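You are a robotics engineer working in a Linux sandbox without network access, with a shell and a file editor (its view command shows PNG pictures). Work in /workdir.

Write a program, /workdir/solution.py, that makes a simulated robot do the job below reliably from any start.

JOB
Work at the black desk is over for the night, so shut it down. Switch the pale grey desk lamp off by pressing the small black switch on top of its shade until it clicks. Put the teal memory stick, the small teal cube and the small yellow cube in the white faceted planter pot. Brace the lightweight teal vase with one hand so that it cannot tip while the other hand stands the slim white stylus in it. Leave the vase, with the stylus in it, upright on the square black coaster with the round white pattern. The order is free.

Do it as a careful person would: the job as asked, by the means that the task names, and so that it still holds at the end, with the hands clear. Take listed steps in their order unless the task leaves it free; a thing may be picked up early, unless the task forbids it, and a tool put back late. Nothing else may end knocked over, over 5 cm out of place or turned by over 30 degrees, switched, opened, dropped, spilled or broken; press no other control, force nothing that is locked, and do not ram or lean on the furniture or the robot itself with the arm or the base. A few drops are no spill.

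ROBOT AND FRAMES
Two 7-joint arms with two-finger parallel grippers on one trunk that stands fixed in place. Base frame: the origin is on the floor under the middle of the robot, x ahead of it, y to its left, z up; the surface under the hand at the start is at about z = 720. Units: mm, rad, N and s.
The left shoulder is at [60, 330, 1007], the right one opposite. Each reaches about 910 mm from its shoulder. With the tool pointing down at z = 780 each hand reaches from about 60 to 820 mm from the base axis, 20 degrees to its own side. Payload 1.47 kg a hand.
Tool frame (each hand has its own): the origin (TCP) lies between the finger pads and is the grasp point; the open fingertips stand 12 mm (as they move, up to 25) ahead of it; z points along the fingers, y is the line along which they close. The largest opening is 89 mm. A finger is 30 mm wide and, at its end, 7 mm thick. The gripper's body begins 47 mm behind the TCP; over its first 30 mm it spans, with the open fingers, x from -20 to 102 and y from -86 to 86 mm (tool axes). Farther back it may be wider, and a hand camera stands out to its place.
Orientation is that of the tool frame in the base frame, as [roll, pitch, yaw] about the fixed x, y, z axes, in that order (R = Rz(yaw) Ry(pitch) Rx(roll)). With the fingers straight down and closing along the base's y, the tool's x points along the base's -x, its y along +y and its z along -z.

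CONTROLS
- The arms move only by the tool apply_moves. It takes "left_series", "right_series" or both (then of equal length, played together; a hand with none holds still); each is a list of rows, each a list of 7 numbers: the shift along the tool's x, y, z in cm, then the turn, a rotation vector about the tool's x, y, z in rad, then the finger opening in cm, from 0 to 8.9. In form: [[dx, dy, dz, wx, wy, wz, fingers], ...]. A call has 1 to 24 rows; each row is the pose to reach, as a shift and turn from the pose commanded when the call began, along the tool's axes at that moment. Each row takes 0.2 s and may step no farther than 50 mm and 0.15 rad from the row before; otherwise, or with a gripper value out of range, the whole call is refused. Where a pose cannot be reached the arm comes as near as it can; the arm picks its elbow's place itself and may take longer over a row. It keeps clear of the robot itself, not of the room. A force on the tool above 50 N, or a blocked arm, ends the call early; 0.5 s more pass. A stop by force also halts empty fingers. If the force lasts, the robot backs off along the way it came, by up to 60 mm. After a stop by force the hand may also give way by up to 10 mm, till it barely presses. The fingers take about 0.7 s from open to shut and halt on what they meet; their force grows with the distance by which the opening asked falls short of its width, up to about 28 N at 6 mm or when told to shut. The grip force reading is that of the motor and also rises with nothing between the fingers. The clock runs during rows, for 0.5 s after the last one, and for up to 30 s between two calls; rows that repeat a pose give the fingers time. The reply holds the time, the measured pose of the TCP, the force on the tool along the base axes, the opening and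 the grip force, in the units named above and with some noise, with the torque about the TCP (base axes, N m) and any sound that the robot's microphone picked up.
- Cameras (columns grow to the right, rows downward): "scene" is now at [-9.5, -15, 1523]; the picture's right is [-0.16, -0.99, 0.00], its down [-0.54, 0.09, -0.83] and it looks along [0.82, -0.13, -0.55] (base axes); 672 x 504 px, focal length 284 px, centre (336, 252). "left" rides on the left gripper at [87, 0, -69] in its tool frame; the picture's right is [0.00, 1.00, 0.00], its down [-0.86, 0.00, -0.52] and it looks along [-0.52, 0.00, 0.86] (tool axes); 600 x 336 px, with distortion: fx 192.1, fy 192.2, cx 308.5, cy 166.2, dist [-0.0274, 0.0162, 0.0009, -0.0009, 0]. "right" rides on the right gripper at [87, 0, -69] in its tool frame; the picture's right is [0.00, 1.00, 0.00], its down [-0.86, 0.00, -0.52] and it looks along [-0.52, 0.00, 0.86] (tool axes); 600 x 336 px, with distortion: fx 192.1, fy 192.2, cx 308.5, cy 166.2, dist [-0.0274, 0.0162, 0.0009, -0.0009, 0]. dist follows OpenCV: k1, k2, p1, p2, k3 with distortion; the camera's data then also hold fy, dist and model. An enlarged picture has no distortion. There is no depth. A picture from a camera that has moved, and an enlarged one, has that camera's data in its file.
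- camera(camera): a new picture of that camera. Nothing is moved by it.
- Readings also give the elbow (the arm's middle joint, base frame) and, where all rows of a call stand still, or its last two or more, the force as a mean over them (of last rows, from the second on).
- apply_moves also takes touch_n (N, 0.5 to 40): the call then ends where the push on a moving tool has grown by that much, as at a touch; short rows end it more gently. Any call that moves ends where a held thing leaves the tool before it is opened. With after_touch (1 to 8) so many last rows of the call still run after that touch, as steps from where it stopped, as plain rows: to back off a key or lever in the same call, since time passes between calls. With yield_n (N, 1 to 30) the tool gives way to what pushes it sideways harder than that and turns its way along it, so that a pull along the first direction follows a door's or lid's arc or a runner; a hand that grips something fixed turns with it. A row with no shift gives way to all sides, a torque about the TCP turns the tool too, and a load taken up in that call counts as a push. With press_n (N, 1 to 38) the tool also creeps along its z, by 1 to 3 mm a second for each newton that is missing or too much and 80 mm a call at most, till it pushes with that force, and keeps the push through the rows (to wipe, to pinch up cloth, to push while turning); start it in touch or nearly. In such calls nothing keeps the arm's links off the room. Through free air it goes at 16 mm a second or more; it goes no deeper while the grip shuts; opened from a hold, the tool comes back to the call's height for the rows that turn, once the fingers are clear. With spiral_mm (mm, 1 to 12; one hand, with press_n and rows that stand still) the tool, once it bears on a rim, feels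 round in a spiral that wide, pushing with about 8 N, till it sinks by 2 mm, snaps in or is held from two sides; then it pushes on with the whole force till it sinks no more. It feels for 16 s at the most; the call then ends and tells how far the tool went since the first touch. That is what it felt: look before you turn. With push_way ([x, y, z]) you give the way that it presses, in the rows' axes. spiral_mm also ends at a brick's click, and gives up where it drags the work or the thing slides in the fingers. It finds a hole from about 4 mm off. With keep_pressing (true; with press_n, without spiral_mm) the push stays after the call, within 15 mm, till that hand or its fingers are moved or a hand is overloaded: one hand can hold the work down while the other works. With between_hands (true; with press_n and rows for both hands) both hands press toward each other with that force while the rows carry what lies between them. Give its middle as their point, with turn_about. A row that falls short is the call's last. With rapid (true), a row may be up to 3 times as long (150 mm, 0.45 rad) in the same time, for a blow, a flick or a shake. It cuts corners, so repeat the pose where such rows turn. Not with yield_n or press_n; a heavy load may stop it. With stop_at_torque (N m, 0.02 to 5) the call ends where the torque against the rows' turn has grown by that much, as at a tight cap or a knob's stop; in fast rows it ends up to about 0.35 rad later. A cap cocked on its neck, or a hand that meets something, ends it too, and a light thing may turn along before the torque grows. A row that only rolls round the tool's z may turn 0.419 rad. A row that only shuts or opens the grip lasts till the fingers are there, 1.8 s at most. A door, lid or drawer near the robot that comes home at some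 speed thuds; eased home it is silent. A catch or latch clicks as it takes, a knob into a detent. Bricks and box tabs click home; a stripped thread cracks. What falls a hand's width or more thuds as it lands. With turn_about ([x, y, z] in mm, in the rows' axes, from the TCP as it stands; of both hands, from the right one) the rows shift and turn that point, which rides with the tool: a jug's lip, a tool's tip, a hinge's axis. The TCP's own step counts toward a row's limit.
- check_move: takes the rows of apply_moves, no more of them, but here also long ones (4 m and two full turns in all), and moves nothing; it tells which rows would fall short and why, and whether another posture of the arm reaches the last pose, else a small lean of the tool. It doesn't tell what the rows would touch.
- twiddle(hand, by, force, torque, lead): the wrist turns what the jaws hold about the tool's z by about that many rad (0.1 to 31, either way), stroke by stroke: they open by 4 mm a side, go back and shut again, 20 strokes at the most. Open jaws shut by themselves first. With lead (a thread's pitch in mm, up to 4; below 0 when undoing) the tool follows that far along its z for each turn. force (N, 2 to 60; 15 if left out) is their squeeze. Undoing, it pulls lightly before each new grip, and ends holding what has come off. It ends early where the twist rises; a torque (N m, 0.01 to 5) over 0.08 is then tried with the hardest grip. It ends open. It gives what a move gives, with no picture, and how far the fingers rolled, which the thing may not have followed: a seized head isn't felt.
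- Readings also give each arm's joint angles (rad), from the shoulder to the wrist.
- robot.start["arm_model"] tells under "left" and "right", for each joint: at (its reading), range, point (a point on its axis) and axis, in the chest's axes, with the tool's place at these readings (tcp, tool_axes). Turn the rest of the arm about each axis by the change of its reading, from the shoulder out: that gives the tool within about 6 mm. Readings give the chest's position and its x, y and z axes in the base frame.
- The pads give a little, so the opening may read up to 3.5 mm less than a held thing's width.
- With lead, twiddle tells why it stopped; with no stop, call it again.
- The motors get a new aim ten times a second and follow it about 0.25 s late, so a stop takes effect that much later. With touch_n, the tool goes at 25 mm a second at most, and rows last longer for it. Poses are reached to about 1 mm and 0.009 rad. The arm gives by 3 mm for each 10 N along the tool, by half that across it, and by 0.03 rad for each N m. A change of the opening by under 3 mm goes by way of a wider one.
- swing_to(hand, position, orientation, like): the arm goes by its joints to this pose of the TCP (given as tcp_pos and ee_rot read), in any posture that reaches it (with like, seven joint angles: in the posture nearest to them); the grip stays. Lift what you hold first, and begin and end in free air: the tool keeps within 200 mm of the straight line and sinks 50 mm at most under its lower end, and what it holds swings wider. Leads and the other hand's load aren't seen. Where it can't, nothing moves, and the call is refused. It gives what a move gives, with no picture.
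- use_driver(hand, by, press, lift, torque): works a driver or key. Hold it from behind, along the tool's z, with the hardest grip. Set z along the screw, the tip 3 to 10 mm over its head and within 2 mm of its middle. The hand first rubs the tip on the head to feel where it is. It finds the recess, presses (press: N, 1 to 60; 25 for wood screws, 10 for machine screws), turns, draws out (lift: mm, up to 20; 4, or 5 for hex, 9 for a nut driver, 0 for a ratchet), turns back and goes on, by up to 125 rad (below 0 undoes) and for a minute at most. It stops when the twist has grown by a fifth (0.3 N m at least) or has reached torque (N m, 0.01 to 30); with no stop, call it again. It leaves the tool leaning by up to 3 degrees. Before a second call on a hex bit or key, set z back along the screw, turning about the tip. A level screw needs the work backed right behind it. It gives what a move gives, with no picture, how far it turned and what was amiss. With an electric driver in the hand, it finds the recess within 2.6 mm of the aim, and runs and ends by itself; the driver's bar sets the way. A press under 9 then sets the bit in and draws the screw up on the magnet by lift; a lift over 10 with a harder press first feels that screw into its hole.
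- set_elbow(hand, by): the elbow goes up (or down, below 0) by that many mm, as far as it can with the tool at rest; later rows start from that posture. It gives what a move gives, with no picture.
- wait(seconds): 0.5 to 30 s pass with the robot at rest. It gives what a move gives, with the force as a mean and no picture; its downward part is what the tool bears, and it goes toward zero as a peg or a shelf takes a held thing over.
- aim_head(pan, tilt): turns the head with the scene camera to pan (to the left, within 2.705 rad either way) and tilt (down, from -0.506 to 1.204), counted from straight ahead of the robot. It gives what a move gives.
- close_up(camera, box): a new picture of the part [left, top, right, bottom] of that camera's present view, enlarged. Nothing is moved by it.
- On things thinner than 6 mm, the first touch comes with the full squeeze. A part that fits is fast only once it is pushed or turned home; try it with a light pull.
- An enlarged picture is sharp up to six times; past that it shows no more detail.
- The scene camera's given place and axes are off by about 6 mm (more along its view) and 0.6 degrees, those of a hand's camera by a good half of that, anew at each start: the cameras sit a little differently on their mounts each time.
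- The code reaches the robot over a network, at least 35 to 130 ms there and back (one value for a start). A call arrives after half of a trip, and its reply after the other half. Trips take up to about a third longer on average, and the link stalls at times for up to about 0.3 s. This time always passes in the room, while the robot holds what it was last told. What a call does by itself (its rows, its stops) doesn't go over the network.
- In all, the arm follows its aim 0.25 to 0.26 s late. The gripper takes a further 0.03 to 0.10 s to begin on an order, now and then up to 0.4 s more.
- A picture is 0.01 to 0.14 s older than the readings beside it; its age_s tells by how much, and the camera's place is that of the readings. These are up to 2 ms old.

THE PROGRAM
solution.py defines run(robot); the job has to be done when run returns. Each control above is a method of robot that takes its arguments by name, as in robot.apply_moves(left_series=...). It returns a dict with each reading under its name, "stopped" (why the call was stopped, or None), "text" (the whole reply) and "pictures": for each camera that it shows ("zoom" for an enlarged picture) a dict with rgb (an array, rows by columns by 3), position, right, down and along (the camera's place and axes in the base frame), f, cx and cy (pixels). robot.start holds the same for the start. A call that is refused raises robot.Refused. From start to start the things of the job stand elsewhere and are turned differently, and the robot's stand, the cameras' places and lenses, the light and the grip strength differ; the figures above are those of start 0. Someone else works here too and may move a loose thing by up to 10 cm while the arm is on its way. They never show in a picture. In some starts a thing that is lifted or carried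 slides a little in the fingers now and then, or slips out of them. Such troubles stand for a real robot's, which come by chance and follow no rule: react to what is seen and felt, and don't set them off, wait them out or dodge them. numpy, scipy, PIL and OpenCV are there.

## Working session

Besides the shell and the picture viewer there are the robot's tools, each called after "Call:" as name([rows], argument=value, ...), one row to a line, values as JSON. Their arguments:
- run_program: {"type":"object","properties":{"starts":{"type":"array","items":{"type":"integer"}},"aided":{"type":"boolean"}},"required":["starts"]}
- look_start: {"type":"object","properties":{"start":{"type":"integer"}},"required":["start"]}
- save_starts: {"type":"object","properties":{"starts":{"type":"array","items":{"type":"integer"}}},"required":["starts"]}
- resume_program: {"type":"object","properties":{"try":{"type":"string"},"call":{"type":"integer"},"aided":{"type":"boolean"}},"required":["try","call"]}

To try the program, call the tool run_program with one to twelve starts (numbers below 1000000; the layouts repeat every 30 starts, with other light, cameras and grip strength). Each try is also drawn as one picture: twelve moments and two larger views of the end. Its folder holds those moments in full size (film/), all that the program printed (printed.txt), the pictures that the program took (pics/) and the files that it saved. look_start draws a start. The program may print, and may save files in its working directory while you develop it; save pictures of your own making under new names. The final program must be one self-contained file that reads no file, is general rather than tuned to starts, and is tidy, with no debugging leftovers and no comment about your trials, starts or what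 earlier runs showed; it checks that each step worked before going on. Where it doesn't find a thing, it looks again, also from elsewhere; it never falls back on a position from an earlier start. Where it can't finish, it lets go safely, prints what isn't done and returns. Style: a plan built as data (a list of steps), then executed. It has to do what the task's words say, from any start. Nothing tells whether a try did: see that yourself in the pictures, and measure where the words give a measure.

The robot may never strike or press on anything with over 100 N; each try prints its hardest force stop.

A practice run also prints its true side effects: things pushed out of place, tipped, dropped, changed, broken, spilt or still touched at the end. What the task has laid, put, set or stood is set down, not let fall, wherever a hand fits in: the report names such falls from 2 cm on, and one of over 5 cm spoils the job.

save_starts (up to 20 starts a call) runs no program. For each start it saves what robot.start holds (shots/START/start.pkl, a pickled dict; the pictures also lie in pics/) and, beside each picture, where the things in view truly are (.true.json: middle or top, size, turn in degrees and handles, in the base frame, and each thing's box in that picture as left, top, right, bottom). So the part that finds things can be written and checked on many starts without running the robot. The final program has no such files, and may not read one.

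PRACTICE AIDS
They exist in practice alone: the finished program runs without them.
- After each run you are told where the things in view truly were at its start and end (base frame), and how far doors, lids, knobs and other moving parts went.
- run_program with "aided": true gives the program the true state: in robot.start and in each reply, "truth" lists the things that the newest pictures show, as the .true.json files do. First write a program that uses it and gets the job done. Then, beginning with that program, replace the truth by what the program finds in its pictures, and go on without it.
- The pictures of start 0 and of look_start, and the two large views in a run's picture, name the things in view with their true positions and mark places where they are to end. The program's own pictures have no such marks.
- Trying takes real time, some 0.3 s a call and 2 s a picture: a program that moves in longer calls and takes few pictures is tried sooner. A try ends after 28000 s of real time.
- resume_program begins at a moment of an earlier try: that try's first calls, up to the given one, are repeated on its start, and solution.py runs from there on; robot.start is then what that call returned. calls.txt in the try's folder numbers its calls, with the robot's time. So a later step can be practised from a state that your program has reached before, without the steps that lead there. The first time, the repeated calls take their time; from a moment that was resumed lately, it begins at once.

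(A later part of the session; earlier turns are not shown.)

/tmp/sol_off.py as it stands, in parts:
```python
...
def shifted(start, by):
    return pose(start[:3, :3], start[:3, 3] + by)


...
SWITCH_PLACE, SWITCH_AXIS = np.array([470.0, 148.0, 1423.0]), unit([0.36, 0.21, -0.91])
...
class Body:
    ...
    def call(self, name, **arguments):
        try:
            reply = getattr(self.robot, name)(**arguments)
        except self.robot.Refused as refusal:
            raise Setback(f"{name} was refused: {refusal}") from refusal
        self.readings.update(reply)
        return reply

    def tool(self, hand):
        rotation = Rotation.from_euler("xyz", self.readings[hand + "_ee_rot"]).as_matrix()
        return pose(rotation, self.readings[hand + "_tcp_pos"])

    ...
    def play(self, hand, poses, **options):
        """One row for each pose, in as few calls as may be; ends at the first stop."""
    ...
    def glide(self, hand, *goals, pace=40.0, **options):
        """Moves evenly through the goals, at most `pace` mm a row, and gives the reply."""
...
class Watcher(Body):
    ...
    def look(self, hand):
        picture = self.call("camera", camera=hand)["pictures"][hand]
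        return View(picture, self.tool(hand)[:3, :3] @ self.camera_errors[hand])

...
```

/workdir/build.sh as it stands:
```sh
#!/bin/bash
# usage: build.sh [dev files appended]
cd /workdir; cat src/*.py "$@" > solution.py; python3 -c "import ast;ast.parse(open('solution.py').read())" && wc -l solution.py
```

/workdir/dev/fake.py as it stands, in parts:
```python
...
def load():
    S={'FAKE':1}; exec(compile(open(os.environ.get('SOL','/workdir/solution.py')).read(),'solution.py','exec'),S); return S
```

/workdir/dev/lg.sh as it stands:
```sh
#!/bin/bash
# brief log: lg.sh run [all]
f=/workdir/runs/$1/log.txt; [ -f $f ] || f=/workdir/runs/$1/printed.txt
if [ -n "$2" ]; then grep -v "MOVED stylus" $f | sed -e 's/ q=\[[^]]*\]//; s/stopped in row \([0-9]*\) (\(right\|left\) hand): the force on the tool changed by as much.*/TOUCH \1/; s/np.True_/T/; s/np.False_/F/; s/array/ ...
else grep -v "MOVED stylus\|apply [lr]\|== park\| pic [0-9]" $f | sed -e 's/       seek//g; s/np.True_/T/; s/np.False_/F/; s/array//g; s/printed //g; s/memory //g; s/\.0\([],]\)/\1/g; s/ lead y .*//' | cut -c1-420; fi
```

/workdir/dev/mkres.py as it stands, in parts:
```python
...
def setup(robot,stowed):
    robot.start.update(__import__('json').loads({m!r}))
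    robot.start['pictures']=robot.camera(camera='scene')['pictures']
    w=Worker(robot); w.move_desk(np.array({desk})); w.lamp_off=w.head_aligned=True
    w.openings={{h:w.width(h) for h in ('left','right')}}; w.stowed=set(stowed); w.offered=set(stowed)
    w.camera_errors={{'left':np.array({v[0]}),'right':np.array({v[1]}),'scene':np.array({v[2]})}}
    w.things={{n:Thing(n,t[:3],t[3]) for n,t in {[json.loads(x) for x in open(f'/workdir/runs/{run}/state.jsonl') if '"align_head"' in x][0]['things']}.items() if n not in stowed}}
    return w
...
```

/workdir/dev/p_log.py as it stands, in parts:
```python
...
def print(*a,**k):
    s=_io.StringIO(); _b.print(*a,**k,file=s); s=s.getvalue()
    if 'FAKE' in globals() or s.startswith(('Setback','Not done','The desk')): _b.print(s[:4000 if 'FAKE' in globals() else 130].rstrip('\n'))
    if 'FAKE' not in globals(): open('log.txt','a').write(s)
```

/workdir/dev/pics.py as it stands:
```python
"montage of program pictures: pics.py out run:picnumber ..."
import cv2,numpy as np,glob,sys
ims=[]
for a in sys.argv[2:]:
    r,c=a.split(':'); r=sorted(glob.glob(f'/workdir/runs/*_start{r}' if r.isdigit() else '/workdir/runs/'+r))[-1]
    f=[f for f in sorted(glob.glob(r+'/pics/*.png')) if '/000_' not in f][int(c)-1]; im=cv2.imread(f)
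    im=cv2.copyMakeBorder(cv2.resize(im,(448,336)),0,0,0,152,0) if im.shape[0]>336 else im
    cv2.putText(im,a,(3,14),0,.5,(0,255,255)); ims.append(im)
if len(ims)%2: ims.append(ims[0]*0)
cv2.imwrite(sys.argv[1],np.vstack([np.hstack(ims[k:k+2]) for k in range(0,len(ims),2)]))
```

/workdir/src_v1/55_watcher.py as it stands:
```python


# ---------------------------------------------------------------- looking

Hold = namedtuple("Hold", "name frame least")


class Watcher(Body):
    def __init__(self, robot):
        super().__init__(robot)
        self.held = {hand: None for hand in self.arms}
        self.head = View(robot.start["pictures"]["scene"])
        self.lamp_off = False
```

```bash
cd /workdir && head -22 runs/019_start169/calls.txt | cut -c1-300; dev/lg.sh 019_start169 all 420 | head -50; cat dev/p_log.py; cat dev/mkres.py; cat dev/p6.py
```

```text
1 0.2 s camera
2 0.6 s camera
3 3.3 s aim_head
4 3.4 s camera
5 3.4 s close_up
6 5.0 s apply_moves
7 11.8 s apply_moves
8 13.4 s apply_moves
9 13.4 s camera
10 16.7 s apply_moves
11 16.8 s camera
12 20.2 s apply_moves
13 21.4 s apply_moves
14 21.4 s camera
15 22.6 s apply_moves
16 26.3 s apply_moves
17 27.2 s apply_moves
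18 28.5 s apply_moves
19 28.6 s camera
20 34.6 s apply_moves
21 34.7 s close_up
22 49.8 s apply_moves
  [1] camera left pic 1
    >> calibrate [ 6.4 -1.  -1.1]
  [2] camera right pic 2
    >> calibrate [ 1.3 -2.5 -3.4]
  [3] aim_head  pic 2
  [4] camera scene pic 3
  [5] close_up scene pic 4
    >> find_desk (([ 288.2, -280.7,    0. ]), 0.2)
== switch_lamp_off
  [6] t=5.0 (1+2s) apply r1 [326.9, -329.8, 1229.3] F=[0.18, -0.01, 0.01] w=40.0  
  [7] t=11.8 (9+9s) apply r24 [594.6, -141.5, 1421.4] F=[0.1, 0.0, 0.3] w=40.0  
  [8] t=13.4 (0+3s) apply r5 [639.3, -117.6, 1442.5] F=[0.4, 1.1, -0.5] w=40.0  
  [9] camera right pic 5
    >> sight_switch 1
  [10] t=16.7 (7+4s) apply r6 [680.4, -162.7, 1439.5] F=[-0.1, -0.7, 0.8] w=40.0  
  [11] camera right pic 6
    >> sight_switch 1
    >> align_desk (([ 750.7, -146.8, 1424. ]), ([ 281.3, -296.7,    0. ]), ([0., 0., 0.]), [])
  [12] t=20.2 (3+4s) apply r5 [719.9, -158.1, 1460.2] F=[0.3, -0.2, -0.4] w=40.0  
       posture off by 0.21
  [13] t=21.4 (0+2s) apply r1 [719.7, -158.1, 1460.1] F=[0.2, 0.35, -0.01] w=0.0  
  [14] camera right pic 7
    >> lamp_glow 0.855
  [15] t=22.6 (0+2s) apply r3 [728.7, -154.1, 1438.6] F=[-0.3, 1.2, 0.6] w=0.0  
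  [16] t=26.3 (0+8s) apply r20 [731.8, -150.4, 1431.7] F=[-0.5, 1.2, 2.1] w=0.0 TOUCH 16
  [17] t=27.2 (0+6s) apply r4 [732.5, -150.6, 1431.9] F=[-1.1, 0.3, 3.2] w=0.0 stopped in row 2 (right hand): the force on the tool passed its limit at 50 N (the readings are from after the ['stops so far: 1, the hardest at 50 N']
  [18] t=28.5 (0+3s) apply r4 [722.6, -159.2, 1458.7] F=[0.3, 0.5, 0.0] w=0.0  ['stops so far: 1, the hardest at 50 N']
  [19] camera right pic 8
    >> lamp_glow 0.622
== park left
== park right
  [20] t=34.6 (2+7s) apply r18 [326.5, -329.7, 1232.2] F=[-0.9, -0.4, 0.0] w=0.0  ['stops so far: 1, the hardest at 50 N']
  [21] close_up scene pic 9
       seek vase 0.97       seek planter 0.93       seek coaster 0.97       seek stylus 0.96       seek yellow cube 0.67       seek teal cube 0.93       seek memory stick 0.94    >> survey vase [523.0, -159.0] 0; planter [472.0, -8.0] 41; coaster [650.0, -50.0] 87; stylus [380.0, -51.0] 105; yellow cube [552.0, -10.0] 22; teal cube [342.0, 99.0] 15; memory stick [397.0, 80.0] 42 stowed [] lead y [14.0, 16.0, 16.0, 15
  [22] t=49.8 (41+19s) apply r11 [450.9, -67.7, 926.5] F=[0.6, -0.2, -0.1] w=0.0  ['stops so far: 1, the hardest at 50 N']
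  [23] camera right pic 10
       seek vase 0.54       seek planter 0.89       seek coaster 0.89       seek stylus 1.00       seek yellow cube 0.74       seek teal cube 0.02       seek memory stick 0.37       seek vase 0.97       seek planter 0.93       seek coaster 0.97       seek stylus 0.97       seek yellow cube 0.68       seek teal cube 0.93       seek memory stick 0.94    >> survey vase [517.0, -173.0] 0; planter [466.0, -21.0] 40; coast
    >> align_head [ -9.5 -12.5   5.4]
== stow teal cube
== pick teal cube  
  [24] t=66.0 (55+24s) apply r6 [336.6, 88.7, 830.0] F=[1.3, -0.7, 0.9] w=39.9  ['stops so far: 1, the hardest at 50 N']
  [25] camera right pic 11
       seek vase 0.07       seek planter 0.28       seek teal cube 0.92    >> glance teal cube [336.0, 86.0] 15 lead y [-2.0, 1.0, 4.0, 3.0, 4.0, 4.0, 1.0]
  [26] t=68.5 (1+3s) apply r4 [337.2, 87.5, 772.6] F=[1.0, 0.0, 0.1] w=39.9  ['stops so far: 1, the hardest at 50 N']
  [27] t=71.3 (0+3s) apply r7 [335.1, 86.2, 754.5] F=[-0.3, 0.1, -0.3] w=39.9  ['stops so far: 1, the hardest at 50 N']
  [28] t=72.4 (0+3s) apply r1 [335.1, 86.2, 754.4] F=[0.1, -0.21, -0.32] w=21.9  ['stops so far: 1, the hardest at 50 N']
  [29] t=73.8 (0+4s) apply r4 [336.4, 85.8, 791.2] F=[0.3, 0.5, -0.6] w=21.9  ['stops so far: 1, the hardest at 50 N']
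  [30] t=79.8 (10+11s) apply r7 [493.0, -35.0, 844.9] F=[-0.1, 0.0, -0.6] w=21.9  ['stops so far: 1, the hardest at 50 N']
  [31] camera right pic 12
       seek vase 0.64       seek planter 0.79    >> glance planter [464.0, -20.0] 40


# ---- logging (practice only)
import time as _time, json as _json
_call0=Body.call
def _call(self,name,**k):
    t=_time.time(); think=t-getattr(self,'_t',t)
    try: r=_call0(self,name,**k)
    except Setback as e:
        print('   !',e); raise
    self.n=getattr(self,'n',0)+1; self._t=_time.time()
    h=k.get('hand') or ('left' if 'left_series' in k else 'right')
    std=('time','left_','right_','chest','head pan',"right joints allow","left joints allow","stopped in")
    extra=[l[:100] for l in r['text'].split('\n') if l and not l.startswith(std)]
    if name in('swing_to','apply_moves','wait','set_elbow'):
        print(f"  [{self.n}] t={r.get('time')} ({think:.0f}+{_time.time()-t:.0f}s) {name[:5]} {h[0]}{len(k.get(h+'_series',[]))} {np.round(r[h+'_tcp_pos'],1).tolist()} F={r.get(h+'_mean force',r[h+'_ft_force'])} w={r[h+'_opening']} q={np.round(r[h+'_joint angles'],1).tolist()}", (r['stopped'] or '')[:110], extra or '')
    else:
        self.pic=getattr(self,'pic',0)+bool(r.get('pictures'))
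        print(f"  [{self.n}] {name} {k.get('camera','')} pic {self.pic}")
    seen={}
    for t in r.get('truth',[]):
        if t['name'] in ('memory stick','printed planter','printed vase','stylus','coaster','test cube'):
            key=t['name']+('2' if t['name'] in seen else ''); seen[key]=t['centre']
    was=getattr(self,'_was',{})
    if 'test cube2' not in seen: seen.pop('test cube',None)
    held=[x.name for x in getattr(self,'held',{}).values() if x]
    for key,c in seen.items():
        if key in was and math.dist(c,was[key])>2.5 and not any(n.split()[-1] in key for n in held): print('      MOVED',key,was[key],'->',c)
    self._was={**was,**seen}
    return r
Body.call=_call
def _note(self,*what):
    keep={kk:(v.tolist() if hasattr(v,'tolist') else v) for kk,v in self.readings.items() if kk not in('pictures','arm_model','text')}
    keep.update(what=what,pic=getattr(self,'pic',0),desk=self.desk_frame.tolist(),cubes=getattr(self,'_cubes',None),stowed=sorted(self.stowed),
        things={n:[*t.foot,t.yaw] for n,t in self.things.items()},held={h:x and [x.name,x.frame.tolist()] for h,x in self.held.items()})
    open('state.jsonl','a').write(_json.dumps(keep)+'\n')
Body.note=_note
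_fol=Body.follow
def _follow(self,hand,leg):
    r=_fol(self,hand,leg); d=np.abs(self.joints(hand)-leg.posture).max()
    if d>.1: print('       posture off by %.2f'%d)
    return r
Body.follow=_follow
for _n in ('switch_lamp_off','stow','pick','carry_vase','stand_stylus','lower_stylus','park','put_aside','put_vase_aside','recover','brace_vase'):
    if hasattr(Worker,_n):
        def _w(self,*a,_f=getattr(Worker,_n),_n=_n,**k):
            print('==',_n,*[np.round(x) if isinstance(x,np.ndarray) and x.ndim==1 else x if isinstance(x,str) else '' for x in a]); return _f(self,*a,**k)
        setattr(Worker,_n,_w)
import builtins as _b, io as _io
def print(*a,**k):
    s=_io.StringIO(); _b.print(*a,**k,file=s); s=s.getvalue()
    if 'FAKE' in globals() or s.startswith(('Setback','Not done','The desk')): _b.print(s[:4000 if 'FAKE' in globals() else 130].rstrip('\n'))
    if 'FAKE' not in globals(): open('log.txt','a').write(s)
"mkres.py RUN: writes dev/p_res.py with setup(robot, stowed) for resume_program"
import sys,pickle,json,re,numpy as np
run=sys.argv[1]; s=pickle.load(open(f"/workdir/shots/{int(run.split('start')[1])%30}/start.pkl",'rb'))
m=json.dumps({k:s[k] for k in ('arm_model','chest axes','chest position')},default=lambda o:np.asarray(o).tolist())
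desk=[json.loads(x) for x in open(f'/workdir/runs/{run}/state.jsonl')][-1]['desk']; log=open(f'/workdir/runs/{run}/log.txt').read()
v=[[float(x) for x in a.split()] for a in re.findall(r'>> (?:calibrate|align_head) \[([^\]]*)\]',log)]
open('/workdir/dev/p_res.py','w').write(f'''

def setup(robot,stowed):
    robot.start.update(__import__('json').loads({m!r}))
    robot.start['pictures']=robot.camera(camera='scene')['pictures']
    w=Worker(robot); w.move_desk(np.array({desk})); w.lamp_off=w.head_aligned=True
    w.openings={{h:w.width(h) for h in ('left','right')}}; w.stowed=set(stowed); w.offered=set(stowed)
    w.camera_errors={{'left':np.array({v[0]}),'right':np.array({v[1]}),'scene':np.array({v[2]})}}
    w.things={{n:Thing(n,t[:3],t[3]) for n,t in {[json.loads(x) for x in open(f'/workdir/runs/{run}/state.jsonl') if '"align_head"' in x][0]['things']}.items() if n not in stowed}}
    return w
''')

def run(robot):
    w=setup(robot,['teal cube','yellow cube','memory stick'])
    def lead(): print('   LEAD',[(t['name'],t['centre'],t.get('tilt')) for t in w.readings.get('truth',[]) if 'lead' in t['name'] or t['name']=='stylus'])
    w.take_stock(); lead()
    _m=w.move
    def move(hand,*goals,**k):
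        if w.held['right'] and len(goals)==5:
            for g in goals:
                _m(hand,g,**k); w.look_closely(P0+hoops([(0,130),(100,130)])); lead()
        else: _m(hand,*goals,**k)
    w.move=move; P0=w.things['stylus'].foot
    w.fetch('stylus')
    w.look('right')
    w.park('right'); w.overview(); lead()
```

```bash
cd /workdir && for s in 151 152 154 158 160 163 167 168 169 170 172 174; do echo "== $s"; grep -A4 -m1 "apply r20" runs/019_start$s/log.txt | cut -c1-330 | sed 's/q=\[[^]]*\]//' | head -4; done; cat runs/019_start169/printed.txt | cut -c1-300
```

```text
== 151
  [20] t=36.0 (1+7s) apply r20 [332.1, -327.6, 1227.9] F=[-0.1, 0.3, 1.0] w=0.0   
  [21] close_up scene pic 9
       seek vase 0.98       seek planter 0.97       seek coaster 0.95       seek stylus 0.93       seek yellow cube 0.90       seek teal cube 0.94       seek memory stick 0.92    >> survey vase [406.0, -200.0] 0; planter [492.0, -81.0] -4; coaster [588.0, -153.0] 1; stylus [299.0, -39.0] 10; yellow cube [276.0, -173.0] 53; teal 
  [22] t=49.7 (38+17s) apply r10 [400.3, -117.7, 927.4] F=[0.5, -0.4, -0.1] w=0.0   
== 152
  [16] t=26.7 (0+16s) apply r20 [679.8, -200.0, 1430.7] F=[-0.4, -0.6, 2.1] w=0.0  stopped in row 9 (right hand): the force on the tool changed by as much as was asked; the commanded pose now l ['heard: click']
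  [17] t=28.1 (0+9s) apply r4 [676.3, -201.8, 1439.3] F=[0.5, 0.8, 0.5] w=0.0   
  [18] t=29.3 (0+11s) apply r2 [669.9, -206.5, 1454.2] F=[-0.4, 0.5, -0.5] w=0.0   
  [19] camera right pic 8
== 154
== 158
  [16] t=26.7 (0+10s) apply r20 [732.2, -206.6, 1430.4] F=[-1.3, 0.4, 1.7] w=0.1  stopped in row 10 (right hand): the force on the tool changed by as much as was asked; the commanded pose now  ['heard: click']
  [17] t=28.1 (0+5s) apply r4 [728.9, -208.9, 1438.6] F=[0.0, -0.1, -0.2] w=0.1   
  [18] t=29.0 (0+5s) apply r2 [722.8, -212.1, 1455.0] F=[0.4, 0.1, -0.4] w=0.1   
  [19] camera right pic 8
== 160
  [20] t=34.0 (2+11s) apply r20 [330.3, -330.5, 1226.2] F=[0.3, 0.2, 0.2] w=0.0   
  [21] close_up scene pic 9
       seek vase 0.98       seek planter 0.95       seek coaster 0.97       seek stylus 0.98       seek yellow cube 0.89       seek teal cube 0.92       seek memory stick 0.93    >> survey vase [565.0, -301.0] 0; planter [474.0, -75.0] 46; coaster [637.0, -175.0] -0; stylus [397.0, -119.0] 98; yellow cube [310.0, -144.0] 95; tea
  [22] t=47.0 (10+23s) apply r11 [543.3, -189.5, 893.3] F=[-0.1, -0.6, 0.2] w=0.0   
== 163
== 167
  [20] t=36.8 (3+11s) apply r20 [327.9, -328.4, 1230.1] F=[-0.9, 0.7, -0.3] w=0.1   
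  [21] close_up scene pic 9
       seek vase 0.98       seek planter 0.92       seek coaster 0.88       seek stylus 0.99       seek yellow cube 0.81       seek teal cube 0.95       seek memory stick 0.97    >> survey vase [487.0, -183.0] 0; planter [440.0, -15.0] 14; coaster [706.0, 2.0] 0; stylus [341.0, -97.0] 110; yellow cube [629.0, -23.0] 78; teal cub
  [22] t=51.8 (38+17s) apply r13 [450.4, -66.6, 929.4] F=[-0.8, 0.3, 0.2] w=0.1   
== 168
  [84] t=232.9 (4+10s) apply r20 [396.4, -189.9, 821.2] F=[0.6, -0.2, 0.4] w=26.7   
  [85] camera right pic 24
       seek vase 0.42       seek planter 0.64       seek stylus 0.98    >> glance stylus [368.0, -269.0] 70 lead y [1.0, 2.0, 0.0, 0.0, 3.0, 2.0, 0.0]
  [86] t=237.0 (3+7s) apply r4 [390.3, -206.2, 763.5] F=[0.3, 0.1, -0.5] w=26.7   
== 169
  [16] t=26.3 (0+8s) apply r20 [731.8, -150.4, 1431.7] F=[-0.5, 1.2, 2.1] w=0.0  stopped in row 16 (right hand): the force on the tool changed by as much as was asked; the commanded pose now  ['heard: click']
  [17] t=27.2 (0+6s) apply r4 [732.5, -150.6, 1431.9] F=[-1.1, 0.3, 3.2] w=0.0  stopped in row 2 (right hand): the force on the tool passed its limit at 50 N (the readings are from after the ['stops so far: 1, the hardest at 50 N']
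  [18] t=28.5 (0+3s) apply r4 [722.6, -159.2, 1458.7] F=[0.3, 0.5, 0.0] w=0.0   ['stops so far: 1, the hardest at 50 N']
  [19] camera right pic 8
== 170
== 172
  [102] t=290.5 (5+17s) apply r20 [408.1, -356.8, 1019.1] F=[-0.1, 0.7, -0.6] w=8.3   
== brace_vase 
  [103] t=291.7 (0+6s) apply l1 [327.0, 330.2, 1229.4] F=[-0.06, 0.06, 0.15] w=39.5   
  [104] t=299.4 (3+19s) apply l24 [327.7, -44.8, 1039.0] F=[0.1, -0.2, -0.6] w=39.5   
== 174
  [16] t=28.4 (0+9s) apply r20 [732.3, -206.5, 1429.9] F=[-0.5, -0.8, 1.4] w=0.1  stopped in row 13 (right hand): the force on the tool changed by as much as was asked; the commanded pose now  ['heard: click']
  [17] t=29.9 (0+4s) apply r4 [728.7, -209.3, 1438.7] F=[-0.4, -0.5, 0.1] w=0.1   
  [18] t=31.1 (0+6s) apply r3 [721.2, -213.0, 1457.2] F=[-0.4, 0.4, -0.7] w=0.1   
  [19] camera right pic 8
The desk is shut down.
```

```bash
cd /workdir && cat src/10_geometry.py src/30_room.py | head -260
```

```text
"""Shuts the black desk down for the night.

The lamp is switched off, the memory stick and both cubes go into the planter, the stylus is stood in the vase while
the left hand braces that, and the vase is left on the coaster. Everything is found in the pictures by fitting its
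outline, and the arms are routed round a model of the furniture. PLAN, at the end, lists the steps.
Units are mm and rad; poses are 4 x 4 matrices in the base frame.
"""
import contextlib
import copy
import itertools
import math
import operator
from collections import namedtuple
from math import radians

import cv2
import numpy as np
from scipy import ndimage, optimize, spatial
from scipy.spatial.transform import Rotation

UP = np.array([0.0, 0.0, 1.0])
DESK_Z = 720.0
RANDOM = np.random.default_rng(0)


class Setback(Exception):
    """One go at a step did not work; the step may be tried again."""


class NoRoom(Setback):
    """The arm cannot get to where it is wanted."""


# ---------------------------------------------------------------- geometry

def unit(v):
    v = np.asarray(v, float)
    return v / np.linalg.norm(v, axis=-1, keepdims=True)


def heading(angle):
    return np.array([math.cos(angle), math.sin(angle), 0.0])


def about(axis, angle):
    return Rotation.from_rotvec(np.asarray(axis, float) * angle).as_matrix()


def pose(rotation, position):
    result = np.eye(4)
    result[:3, :3], result[:3, 3] = rotation, position
    return result


def shifted(start, by):
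    return pose(start[:3, :3], start[:3, 3] + by)


def carry(frame, points):
    return np.asarray(points, float) @ frame[:3, :3].T + frame[:3, 3]


def at_height(point, z):
    return np.array([point[0], point[1], z], float)


def at_level(tool, z):
    return pose(tool[:3, :3], at_height(tool[:3, 3], z))


def apart(a, b):
    """Distance in plan."""
    return math.hypot(a[0] - b[0], a[1] - b[1])


def tool_axes(facing, lean=0.0):
    """Fingers down, tool x along the heading `facing`; then the fingers lean towards that heading.

    A positive lean lifts the hand camera, a negative one puts it underneath."""
    x = heading(facing) * math.cos(lean) + UP * math.sin(lean)
    z = heading(facing) * math.sin(lean) - UP * math.cos(lean)
    return np.column_stack([x, np.cross(z, x), z])


def grasp(point, facing, lean, ahead=0.0):
    """The tool pose that has the point so far ahead of its TCP."""
    axes = tool_axes(facing, lean)
    return pose(axes, point - ahead * axes[:, 2])


def backed(tool, by):
    return shifted(tool, -by * tool[:3, 2])


def wrapped(angle, period=2 * math.pi):
    return (angle + period / 2) % period - period / 2


def blend(a, b, shares):
    """Poses on the straight way from a to b."""
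    turn = Rotation.from_matrix(a[:3, :3].T @ b[:3, :3]).as_rotvec()
    return [pose(a[:3, :3] @ about(turn, s), a[:3, 3] + s * (b[:3, 3] - a[:3, 3])) for s in shares]


def span(a, b):
    """Distance and angle between two poses."""
    return np.linalg.norm(b[:3, 3] - a[:3, 3]), Rotation.from_matrix(a[:3, :3].T @ b[:3, :3]).magnitude()


def beads(radius, *corners):
    """Balls (x, y, z, r) strung along a polyline."""
    points = [corners[0]]
    for a, b in zip(corners, corners[1:]):
        points += list(np.linspace(a, b, math.ceil(math.dist(a, b) / (1.2 * radius)) + 1)[1:])
    return np.column_stack([points, np.full(len(points), float(radius))])


class Solid:
    """A box, or with round_=True a cylinder about its own z, given by its middle and half sizes."""

    def __init__(self, middle, half, rotation=np.eye(3), round_=False):
        self.middle, self.half = np.array(middle, float), np.array(half, float)
        self.rotation, self.round = rotation, round_

    def moved(self, frame):
        return Solid(carry(frame, self.middle), self.half, frame[:3, :3] @ self.rotation, self.round)

    def grown(self, by):
        return Solid(self.middle, self.half + by, self.rotation, self.round)

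    def distance(self, points):
        local = np.abs((points - self.middle.astype(points.dtype)) @ self.rotation.astype(points.dtype))
        x, y, z = local[..., 0], local[..., 1], local[..., 2]
        over = [np.hypot(x, y) - self.half[0]] if self.round else [x - self.half[0], y - self.half[1]]
        over.append(z - self.half[2])
        return np.sqrt(sum(np.maximum(o, 0) ** 2 for o in over)) + np.minimum(np.maximum.reduce(over), 0)


def block(x, y, z, yaw=0.0, pitch=0.0):
    """A box from its ranges, then turned about its middle (degrees)."""
    ranges = np.array([x, y, z], float)
    rotation = Rotation.from_euler("yz", [pitch, yaw], degrees=True).as_matrix()
    return Solid(ranges.mean(1), np.ptp(ranges, axis=1) / 2, rotation)


def rod(a, b, radius):
    a, b = np.array(a, float), np.array(b, float)
    rotation = Rotation.align_vectors([b - a], [UP])[0].as_matrix()
    return Solid((a + b) / 2, (radius, radius, math.dist(a, b) / 2), rotation, round_=True)


def gap_to(solids, points):
    """Distance from each point to the nearest of the solids."""
    gaps = np.full(points.shape[:-1], 999.0, points.dtype)
    for solid in solids:
        gaps = np.minimum(gaps, solid.distance(points))
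    return gaps


# ---------------------------------------------------------------- the room

# The furniture, with some margin, in the desk's own frame: origin under its front right corner,
# x towards the wall, y to the left. Where that frame lies is measured from the pictures.
DESK_TOP = block((0, 800), (0, 1700), (600, DESK_Z))
FURNITURE = {
    "wall": block((790, 900), (-1500, 2000), (0, 2400)),
    "bench": block((25, 800), (-1600, -92), (0, 1075)),
    "things on the bench": block((70, 800), (-1600, -120), (1000, 1112)),
    "printer": block((190, 800), (-1600, -260), (1000, 1650)),
    "print head": block((400, 620), (-300, -100), (1230, 1650)),
    "jug": block((30, 300), (-700, -400), (1000, 1300)),
    "duster": rod((430, -55, 600), (430, -55, 1060), 60),
    "laptop": block((242, 504), (364, 738), (932, 966), yaw=-12, pitch=-25),
    "laptop stand": block((320, 560), (388, 696), (700, 925), yaw=-12),
    "laptop lid": block((458, 500), (340, 716), (990, 1265), yaw=-12),
    "monitor": block((400, 700), (680, 1400), (700, 1450)),
    "keyboard": block((290, 520), (780, 1400), (700, 765)),
    "mouse": rod((182, 606, 700), (182, 606, 772), 65),
    "speaker": block((433, 623), (52, 224), (700, 982), yaw=-12),
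    "modem": block((520, 760), (240, 340), (700, 1030), yaw=-12),
    "lamp shade": rod((545, 190, 1240), (497, 164, 1354), 100),
    "lamp cap": rod((497, 164, 1354), (466, 148, 1427), 45),
    "lamp arm": rod((520, 120, 1405), (780, 20, 1170), 35),
}
UNEVEN = [block((10, 80), (25, 70), (700, 728)), block((76, 266), (435, 680), (700, 723), yaw=-11)]
# The laptop's lead lies across the desk and then rises to the laptop; its true course is traced in the pictures.
LEAD_RADIUS, LEAD_GIVE = 2.0, 20.0
LEAD = beads(8, (0, 323, 722), (160, 335, 722), (205, 337, 735), (280, 338, 815), (352, 344, 958))[:, :3]
PAD_PLACE, PAD_YAW = np.array([171.0, 557.0, DESK_Z]), radians(-101.2)
WORK_AREA = np.array([(x, y, DESK_Z) for x in (-20, 260, 540) for y in (-10, 300, 610)])
WORK_MIDDLE = np.array([170.0, 230.0, DESK_Z])
SEARCH_POINTS = np.array([(x, y, DESK_Z) for x, y in ((330, 240), (120, 330), (120, 120), (330, 110), (100, 480))])
SWITCH_PLACE, SWITCH_AXIS = np.array([470.0, 148.0, 1423.0]), unit([0.36, 0.21, -0.91])
LAMPLIT_WALL, UNLIT_WALL = (np.array([(795, y, z) for y in range(-30, 400, 10) for z in range(low, low + 120, 10)])
                            for low in (1150, 1380))


# ---------------------------------------------------------------- the things of the job

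CUBE_EDGE, STYLUS_HALF, STYLUS_RADIUS = 22.0, 83.0, 4.5
PLANTER_HEIGHT, VASE_HEIGHT, COASTER_HEIGHT = 65.0, 120.0, 4.0
VASE_PROFILE = [(0, 30), (10, 36.5), (20, 41), (30, 44), (42, 45.5), (55, 44), (70, 40), (85, 34), (100, 27), (120, 19)]

# Each thing's own frame stands on the desk under its middle. `sides` is how often it repeats in one turn.
Kind = namedtuple("Kind", "sides solids")
KINDS = {
    "teal cube": Kind(4, [block((-11, 11), (-11, 11), (0, CUBE_EDGE))]),
    "yellow cube": Kind(4, [block((-11, 11), (-11, 11), (0, CUBE_EDGE))]),
    "memory stick": Kind(2, [block((-26.5, 26.5), (-9, 9), (0, 8))]),
    "stylus": Kind(2, [block((-STYLUS_HALF, STYLUS_HALF), (-STYLUS_RADIUS, STYLUS_RADIUS), (0, 2 * STYLUS_RADIUS))]),
    "planter": Kind(360, [rod((0, 0, 0), (0, 0, PLANTER_HEIGHT), 44)]),
    "vase": Kind(360, [rod((0, 0, 0), (0, 0, z), r) for z, r in ((70, 45), (95, 37), (VASE_HEIGHT, 27))]),
    "coaster": Kind(360, [block((-50, 50), (-50, 50), (0, COASTER_HEIGHT))]),
}
TALL = ("vase", "planter")
BULKY = (*TALL, "coaster")
STYLUS_IN_VASE = rod((0, 0, VASE_HEIGHT), (0, 0, 172), 22)


class Thing:
    def __init__(self, name, foot, yaw=0.0):
        self.name, self.foot, self.yaw = name, np.array(foot, float), yaw
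        self.frame = pose(about(UP, yaw), foot)

    def solids(self):
        return [solid.moved(self.frame) for solid in KINDS[self.name].solids]

    def spine(self):
        """Points along the middle of a small thing."""
        solid, = self.solids()
        return solid.middle + np.linspace(-1, 1, 21)[:, None] * solid.rotation[:, 0] * (solid.half[0] - solid.half[1])

    def change_since(self, before):
        """The least motion that brings the thing from where it was to where it is."""
        turn = wrapped(self.yaw - before.yaw, 2 * math.pi / KINDS[self.name].sides)
        return pose(about(UP, turn), self.foot) @ pose(np.eye(3), -before.foot)
```

```bash
cd /workdir && cat > dev/p7.py <<'EOF'

def run(robot):
    w=setup(robot,[])
    w.openings['right']=0.0
    axis=w.desk_frame[:3,:3]@SWITCH_AXIS
    near=w.tool('right'); deep=shifted(near,16*axis)
    def show(r): _b.print(r['text'][:1500])
    r=w.glide('right',deep,pace=0.8,touch_n=2.5); show(r)
    r=w.glide('right',shifted(w.tool('right'),-10*axis),pace=3); show(r)
EOF
python3 dev/mkres.py 019_start169 && ./build.sh dev/p_log.py dev/p_res.py dev/p7.py
```

```text
2054 solution.py
```

Call:
resume_program(try="019_start169", call=15)

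```text
start 169: the program ran to its end; ended at 28 s after 3 calls; force stops 0; side effects: none; picture: runs/020_start169/film.png
truly, at the start (base frame, mm): memory stick middle [390.0, 66.0, 724.0], turned 43.0 degrees; printed planter middle [465.0, -21.0, 752.0], turned 79.0 degrees; test cube middle [335.0, 86.0, 731.0], turned -75.0 degrees; test cube middle [542.0, -24.0, 731.0], turned 104.0 degrees; printed vase middle [516.0, -174.0, 780.0], turned -16.0 degrees; stylus middle [374.0, -63.0, 724.0], turned -75.0 degrees; coaster middle [643.0, -65.0, 722.0], turned -93.0 degrees; nozzle box middle [398.0, -475.0, 1074.0], turned -86.0 degrees; masking tape roll middle [525.0, -515.0, 1080.0], turned -90.0 degrees; laptop middle [653.0, 256.0, 949.0], turned -102.0 degrees
truly, at the end (base frame, mm): memory stick middle [390.0, 66.0, 724.0], turned 43.0 degrees; printed planter middle [465.0, -21.0, 752.0], turned 79.0 degrees; test cube middle [335.0, 86.0, 731.0], turned -75.0 degrees; test cube middle [542.0, -24.0, 731.0], turned 104.0 degrees; printed vase middle [516.0, -174.0, 780.0], turned -16.0 degrees; stylus middle [373.0, -64.0, 724.0], turned -75.0 degrees; coaster middle [643.0, -65.0, 722.0], turned -93.0 degrees; desk lamp head middle [797.0, -121.0, 1303.0], turned to 28.2 degrees (shut -25.0, open 30.0); desk lamp arm middle [965.0, -233.0, 1249.0], turned to -24.6 degrees (shut -40.0, open 10.0); filament printer print head middle [759.0, -495.0, 1331.0], slid to 0.2 (shut 0.0, open 200.0); laptop middle [653.0, 256.0, 949.0], turned -102.0 degrees
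truly, parts that move: desk lamp head turns from -25 (shut) to 30 (open) degrees: 28 at the start, 28 to 28.2 on the way, 28.2 at the end; filament printer print head slides from 0 (shut) to 200 (open) mm: 0.2 at the start, 0.2 to 0.2 on the way, 0.2 at the end; desk lamp arm turns from -40 (shut) to 10 (open) degrees: -25 at the start, -25 to -24.6 on the way, -24.6 at the end
time: 26.6
left_tcp_pos: [326.9, 330.3, 1229.4]
left_ee_rot: [-3.14, 0.0, -3.141]
left_ft_force: [0.3, -0.7, 0.1]
left_ft_torque: [0.02, 0.0, 0.0]
left_opening: 88.9
left_grip_force: 0.0
left_joint angles: [1.518, -0.895, -0.571, 1.693, -0.541, 2.183, -2.335]
left_elbow: [78.3, 530.8, 1226.7]
right_tcp_pos: [731.6, -150.9, 1431.2]
right_ee_rot: [-0.438, -1.203, -2.543]
right_ft_force: [-1.1, -1.1, 2.0]
right_ft_torque: [0.02, 0.0, 0.03]
right_opening: 0.2
right_grip_force: 17.0
right_joint angles: [0.269, 0.33, 0.169, 1.401, 0.496, -0.572, -0.417]
right_elbow: [197.3, -284.1, 1268.0]
right joints allow a turn about the tool's z of: [5.76, -6.283]
chest position: [-0.1, -0.0, 1007.0]
chest axes: [[1.0, 0.0, 0.0001], [0.0, 1.0, 0.0], [-0.0001, 0.0, 1.0]]
head pan, tilt: [0.073, 0.958]
heard: click
stopped in row 16 (right hand): the force on the tool changed by as much as was asked; the commanded pose now lies on the row's line, as far along as the tool got
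time: 28.0
left_tcp_pos: [327.0, 330.3, 1229.4]
left_ee_rot: [-3.14, 0.0, -3.141]
left_ft_force: [-0.2, 0.2, 0.0]
left_ft_torque: [0.0, -0.01, 0.0]
left_opening: 88.9
left_grip_force: 0.0
left_joint angles: [1.518, -0.895, -0.571, 1.693, -0.541, 2.183, -2.335]
left_elbow: [78.3, 530.8, 1226.7]
right_tcp_pos: [729.2, -152.2, 1439.6]
right_ee_rot: [-0.441, -1.204, -2.538]
right_ft_force: [0.0, -0.6, -0.5]
right_ft_torque: [-0.01, 0.0, 0.02]
right_opening: 0.2
right_grip_force: 18.0
right_joint angles: [0.279, 0.319, 0.159, 1.388, 0.52, -0.55, -0.438]
right_elbow: [194.5, -284.6, 1269.6]
right joints allow a turn about the tool's z of: [5.76, -6.283]
chest position: [0.0, -0.0, 1007.0]
chest axes: [[1.0, 0.0, 0.0], [0.0, 1.0, 0.0], [0.0, 0.0, 1.0]]
head pan, tilt: [0.073, 0.958]
```

```bash
cd /workdir && cat > dev/p7.py <<'EOF'

def run(robot):
    w=setup(robot,[])
    w.openings['right']=0.0
    axis=w.desk_frame[:3,:3]@SWITCH_AXIS
    near0=w.tool('right')
    def show(tag,r): _b.print(tag,r['time'],r['right_tcp_pos'],r['right_ft_force'],r['right_opening'],r['right_grip_force'],(r['stopped'] or '')[:75],'click' in r['text'])
    w.look('right')
    r=w.glide('right',shifted(near0,16*axis),pace=0.8,touch_n=2.5); show('press',r)
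    w.look('right'); w.call('close_up',camera='right',box=[230,120,390,260])
    r=w.play('right',[w.tool('right')]); show('still',r)
    r=w.play('right',[w.tool('right')]); show('still',r)
    r=w.glide('right',near0,pace=3); show('back',r)
    for dy in (0,-1.5,1.5,-3,3,0):
        near=shifted(near0,dy*near0[:3,1]+5*axis)
        w.glide('right',near,pace=3)
        r=w.glide('right',shifted(near,12*axis),pace=0.8,touch_n=2.5); show(f'press {dy}',r)
        r=w.glide('right',shifted(w.tool('right'),-10*axis),pace=3); show('back',r)
EOF
./build.sh dev/p_log.py dev/p_res.py dev/p7.py
```

```text
2063 solution.py
```

Call:
resume_program(try="019_start169", call=15)

```text
start 169: the program ran to its end; ended at 55 s after 26 calls; force stops 1, the hardest at 50 N; side effects: none; picture: runs/021_start169/film.png
truly, at the start (base frame, mm): memory stick middle [390.0, 66.0, 724.0], turned 43.0 degrees; printed planter middle [465.0, -21.0, 752.0], turned 79.0 degrees; test cube middle [335.0, 86.0, 731.0], turned -75.0 degrees; test cube middle [542.0, -24.0, 731.0], turned 104.0 degrees; printed vase middle [516.0, -174.0, 780.0], turned -16.0 degrees; stylus middle [374.0, -63.0, 724.0], turned -75.0 degrees; coaster middle [643.0, -65.0, 722.0], turned -93.0 degrees; nozzle box middle [398.0, -475.0, 1074.0], turned -86.0 degrees; masking tape roll middle [525.0, -515.0, 1080.0], turned -90.0 degrees; laptop middle [653.0, 256.0, 949.0], turned -102.0 degrees
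truly, at the end (base frame, mm): memory stick middle [390.0, 66.0, 724.0], turned 43.0 degrees; printed planter middle [465.0, -21.0, 752.0], turned 79.0 degrees; test cube middle [335.0, 86.0, 731.0], turned -75.0 degrees; test cube middle [542.0, -24.0, 731.0], turned 104.0 degrees; printed vase middle [516.0, -174.0, 780.0], turned -16.0 degrees; stylus middle [373.0, -64.0, 724.0], turned -75.0 degrees; coaster middle [643.0, -65.0, 722.0], turned -93.0 degrees; desk lamp head middle [795.0, -129.0, 1302.0], turned to 29.2 degrees (shut -25.0, open 30.0); desk lamp arm middle [965.0, -235.0, 1249.0], turned to -23.0 degrees (shut -40.0, open 10.0); filament printer print head middle [759.0, -495.0, 1331.0], slid to 0.2 (shut 0.0, open 200.0); laptop middle [653.0, 256.0, 949.0], turned -102.0 degrees
truly, parts that move: desk lamp head turns from -25 (shut) to 30 (open) degrees: 28 at the start, 28 to 29.2 on the way, 29.2 at the end; desk lamp arm turns from -40 (shut) to 10 (open) degrees: -25 at the start, -25 to -22.9 on the way, -23 at the end; filament printer print head slides from 0 (shut) to 200 (open) mm: 0.2 at the start, 0.2 to 0.2 on the way, 0.2 at the end
press 26.4 [731.5, -151.4, 1432.1] [-0.1, 0.9, 2.2] 0.2 17.2 stopped in row 14 (right hand): the force on the tool changed by as much as True
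still 27.3 [731.5, -151.4, 1432.1] [0.5, 0.2, 0.8] 0.2 17.2  False
still 28.0 [731.5, -151.4, 1432.1] [-0.1, -0.2, 0.8] 0.2 16.4  False
back 28.9 [730.7, -150.7, 1432.2] [-2.2, 1.8, 1.5] 0.2 17.6 stopped in row 2 (right hand): the force on the tool passed its limit at 50 False
press 0 31.3 [732.1, -153.4, 1432.7] [-0.7, 1.8, 1.9] 0.2 17.4 stopped in row 5 (right hand): the force on the tool changed by as much as  True
back 32.6 [729.3, -155.6, 1441.8] [0.8, -0.2, 0.3] 0.2 17.9  False
press -1.5 35.6 [730.7, -151.7, 1432.4] [-0.5, 0.4, 2.6] 0.2 17.2 stopped in row 6 (right hand): the force on the tool changed by as much as  True
back 37.0 [727.6, -154.2, 1440.6] [0.1, 0.0, 0.4] 0.2 17.7  False
press 1.5 39.7 [730.5, -154.1, 1432.8] [-0.7, -0.1, 1.6] 0.2 17.1 stopped in row 5 (right hand): the force on the tool changed by as much as  True
back 41.0 [725.6, -156.2, 1442.7] [0.1, 0.4, -0.5] 0.2 17.3  False
press -3 44.5 [731.0, -150.4, 1431.5] [0.8, -0.1, 1.2] 0.2 17.4 stopped in row 8 (right hand): the force on the tool changed by as much as  False
back 46.1 [728.1, -152.0, 1439.6] [0.0, -1.1, -0.2] 0.2 17.7  False
press 3 49.2 [730.9, -155.3, 1432.4] [-0.3, 0.2, 2.5] 0.2 17.3 stopped in row 7 (right hand): the force on the tool changed by as much as  True
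back 50.5 [728.0, -156.6, 1442.1] [0.0, -0.1, 0.3] 0.2 17.3  False
press 0 53.8 [731.1, -152.9, 1432.0] [0.1, 0.4, 2.7] 0.2 17.7 stopped in row 7 (right hand): the force on the tool changed by as much as  True
back 55.1 [728.3, -153.8, 1440.7] [0.8, 0.2, 0.5] 0.2 17.8  False
```

```bash
cd /workdir && ls runs/021_start169/pics runs/021_start169/film && python3 -c "
from PIL import Image
import glob
fs=sorted(glob.glob('runs/021_start169/pics/*.png'))
ims=[Image.open(f).convert('RGB') for f in fs if 'right' in f or 'zoom' in f]
print([ (f,Image.open(f).size) for f in fs])
W=sum(i.width for i in ims[-3:]); H=max(i.height for i in ims[-3:])
o=Image.new('RGB',(W,H)); x=0
for i in ims[-3:]: o.paste(i,(x,0)); x+=i.width
o.save('/tmp/a.png')
"
```

```text
runs/021_start169/film:
00_22s.png
01_23s.png
02_23s.png
03_28s.png
04_34s.png
05_34s.png
06_40s.png
07_40s.png
08_46s.png
09_52s.png
10_52s.png
11_55s.png

runs/021_start169/pics:
020_scene.json
020_scene.png
021_right.json
021_right.png
023_right.json
023_right.png
024_zoom.json
024_zoom.png
[('runs/021_start169/pics/020_scene.png', (672, 504)), ('runs/021_start169/pics/021_right.png', (600, 336)), ('runs/021_start169/pics/023_right.png', (600, 336)), ('runs/021_start169/pics/024_zoom.png', (600, 332))]
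```

View /tmp/a.png

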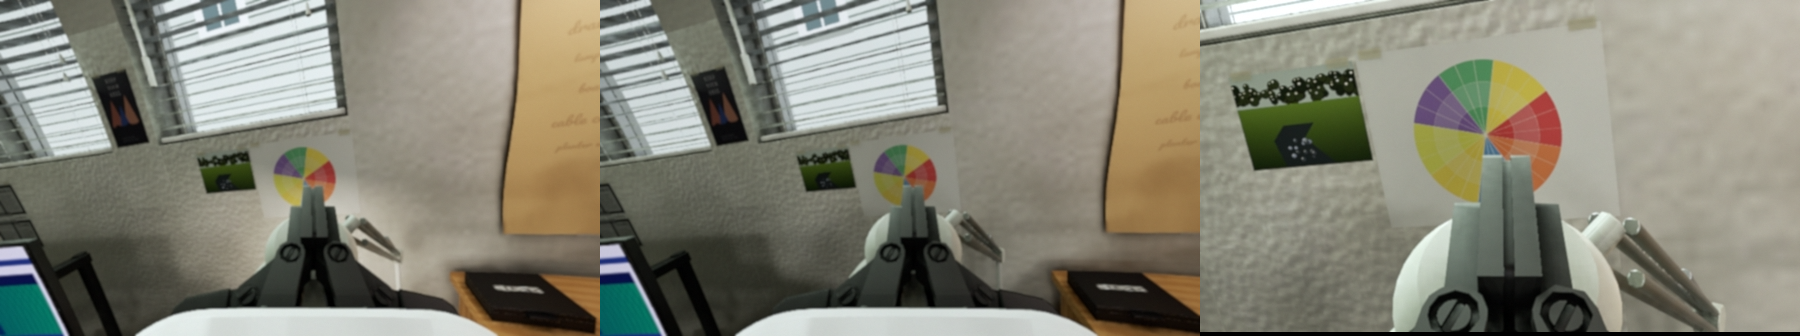

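```bash
cd /workdir && python3 - <<'EOF'
import json,glob
for f in glob.glob('shots/19/pics/*scene*.true.json')+glob.glob('shots/19/*.true.json'):
    d=json.load(open(f))
    for t in (d if isinstance(d,list) else d.get('things',d)):
        if 'lamp' in str(t): print(t)
EOF
grep -h -o "{[^{]*switch[^}]*}" -r runs/*/pics/*.json runs/*/state.jsonl 2>/dev/null | head -2 | cut -c1-600; grep -n "def sight_switch" -A32 src/55_watcher.py; grep -n "def lamp_glow" -A14 src/55_watcher.py; python3 dev/pics.py /tmp/a.png 169:6
```

```text
{"name": "desk lamp switch", "centre": [751.0, -247.0, 1421.0], "handles": [[750.0, -247.0, 1423.0]], "moves": "slides", "axis": [0.36, 0.21, -0.91], "now": -0.0, "shut_open": [0.0, 2.0]}
{"name": "desk lamp switch", "centre": [751.0, -247.0, 1421.0], "handles": [[750.0, -247.0, 1423.0]], "moves": "slides", "axis": [0.36, 0.21, -0.91], "now": -0.0, "shut_open": [0.0, 2.0]}
85:    def sight_switch(self, view):
86-        """The sight line to the lamp's switch in a list, which is empty if the picture does not show it."""
87-        guess = carry(self.desk_frame, SWITCH_PLACE)
88-        plane = np.linalg.svd([guess - view.position])[2][1:]
89-        frames = lambda shifts: np.array([pose(self.desk_frame[:3, :3], place) for place in guess + shifts @ plane])
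90-        guesses = np.mgrid[-30:31:2, -30:31:2].reshape(2, -1).T
91-        score, shift = settle(view, SWITCH_MARKS, frames, guesses, (1, 1), 2)
92-        return [(view.position, unit(guess + shift @ plane - view.position))] * bool(score > 0.7)
93-
94-    def lamp_glow(self):
95-        """How bright the wall behind the lamp is, against the wall higher up."""
96-        view = self.look("right")
97-        lit, unlit = (np.nanmean(view.read(view.rgb.mean(2), view.pixels(carry(self.desk_frame, wall))))
98-                      for wall in (LAMPLIT_WALL, UNLIT_WALL))
99-        return lit / unlit
100-
101-    # ---- the things on the desk
102-
103-    def in_sight(self, view, points):
104-        """Which of the points lie over the desk, with no furniture between them and the camera."""
105-        lines = points[:, None] + np.linspace(0, 0.9, 40)[:, None] * (view.position - points)[:, None]
106-        on_desk = carry(np.linalg.inv(self.desk_frame), points)[:, :2].min(1) > -10
107-        return on_desk & (gap_to(self.in_room(FURNITURE.values()), lines).min(1) > -15)
108-
109-    def less_tall_things(self, view, but=None):
110-        """The view without what the vase and the planter cover, and so without what is in them."""
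111-        return view.without(*(cloud for name in TALL if name != but and name in self.things for cloud in
112-                              silhouette(name, self.things[name].foot, name == "vase" and "stylus" in self.offered)))
113-
114-    def less_all_things(self, view):
115-        solids = [solid for name, thing in self.things.items() if name not in TALL for solid in thing.solids()]
116-        return self.less_tall_things(view).without(*(
117-            solid.middle + corners(*[(-1, 1)] * 3) * solid.half @ solid.rotation.T for solid in solids))
94:    def lamp_glow(self):
95-        """How bright the wall behind the lamp is, against the wall higher up."""
96-        view = self.look("right")
97-        lit, unlit = (np.nanmean(view.read(view.rgb.mean(2), view.pixels(carry(self.desk_frame, wall))))
98-                      for wall in (LAMPLIT_WALL, UNLIT_WALL))
99-        return lit / unlit
100-
101-    # ---- the things on the desk
102-
103-    def in_sight(self, view, points):
104-        """Which of the points lie over the desk, with no furniture between them and the camera."""
105-        lines = points[:, None] + np.linspace(0, 0.9, 40)[:, None] * (view.position - points)[:, None]
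106-        on_desk = carry(np.linalg.inv(self.desk_frame), points)[:, :2].min(1) > -10
107-        return on_desk & (gap_to(self.in_room(FURNITURE.values()), lines).min(1) > -15)
108-Traceback (most recent call last):
  File "/workdir/dev/pics.py", line 6, in <module>
    f=[f for f in sorted(glob.glob(r+'/pics/*.png')) if '/000_' not in f][int(c)-1]; im=cv2.imread(f)
      ~~~~~~~~~~~~~~~~~~~~~~~~~~~~~~~~~~~~~~~~~~~~~~~~~~~~~~~~~~~~~~~~~~~^^^^^^^^^^
IndexError: list index out of range
```

```bash
cd /workdir && cat dev/pics.py; ls runs/*start169/pics | head -30; grep -n "SWITCH_MARKS" -B1 -A6 src/45_finding.py src/55_watcher.py | head -40; python3 - <<'EOF'
from PIL import Image
import glob
fs=[f for f in sorted(glob.glob('runs/019_start169/pics/*.png')) if '/000_' not in f]
im=Image.open(fs[5]).convert('RGB').crop((230,130,390,260)).resize((960,780),Image.LANCZOS); im.save('/tmp/a.png')
EOF
```

```text
"montage of program pictures: pics.py out run:picnumber ..."
import cv2,numpy as np,glob,sys
ims=[]
for a in sys.argv[2:]:
    r,c=a.split(':'); r=sorted(glob.glob(f'/workdir/runs/*_start{r}' if r.isdigit() else '/workdir/runs/'+r))[-1]
    f=[f for f in sorted(glob.glob(r+'/pics/*.png')) if '/000_' not in f][int(c)-1]; im=cv2.imread(f)
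    im=cv2.copyMakeBorder(cv2.resize(im,(448,336)),0,0,0,152,0) if im.shape[0]>336 else im
    cv2.putText(im,a,(3,14),0,.5,(0,255,255)); ims.append(im)
if len(ims)%2: ims.append(ims[0]*0)
cv2.imwrite(sys.argv[1],np.vstack([np.hstack(ims[k:k+2]) for k in range(0,len(ims),2)]))
runs/019_start169/pics:
000_left.json
000_left.png
000_right.json
000_right.png
000_scene.json
000_scene.png
001_left.json
001_left.png
002_right.json
002_right.png
004_scene.json
004_scene.png
005_zoom.json
005_zoom.png
010_right.json
010_right.png
012_right.json
012_right.png
016_right.json
016_right.png
022_right.json
022_right.png
025_zoom.json
025_zoom.png
028_right.json
028_right.png
031_right.json
031_right.png
039_right.json
src/45_finding.py-48-               for tip, taper in ((1, 15), (3.5, 1.5))]
src/45_finding.py:49:SWITCH_MARKS = [Mark("hole", "light", corners((-4.5, 4.5), (-4.5, 4.5), (0, 4)) @ rod(0 * UP, SWITCH_AXIS, 1).rotation.T)]
src/45_finding.py-50-# The sunk screws at the pivots of the wide open fingers, in the tool frame.
src/45_finding.py-51-FINGER_SCREWS = [Mark("patch", "black", hoops([(0, 4.8)], 16)[:, ::-1] + (13.3, y, -33.7)) for y in (-56.1, 56.1)]
src/45_finding.py-52-STICK_GUISES = [[Mark("patch", "teal", corners((-26.5 * end, 14.2 * end), *body)),
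src/45_finding.py-53-                 Mark("patch", "white", corners((14.2 * end, 26.5 * end), *plug), 0.4)]
src/45_finding.py-54-                for body, plug in ((((-9.2, 9.2), (2, 5)), ((-5.5, 5.5), (2, 6))), (((-4, 4), (2, 17)), ((-2, 2), (3, 15))))
src/45_finding.py-55-                for end in (1, -1)]
--
src/55_watcher.py-90-        guesses = np.mgrid[-30:31:2, -30:31:2].reshape(2, -1).T
src/55_watcher.py:91:        score, shift = settle(view, SWITCH_MARKS, frames, guesses, (1, 1), 2)
src/55_watcher.py-92-        return [(view.position, unit(guess + shift @ plane - view.position))] * bool(score > 0.7)
src/55_watcher.py-93-
src/55_watcher.py-94-    def lamp_glow(self):
src/55_watcher.py-95-        """How bright the wall behind the lamp is, against the wall higher up."""
src/55_watcher.py-96-        view = self.look("right")
src/55_watcher.py-97-        lit, unlit = (np.nanmean(view.read(view.rgb.mean(2), view.pixels(carry(self.desk_frame, wall))))
```

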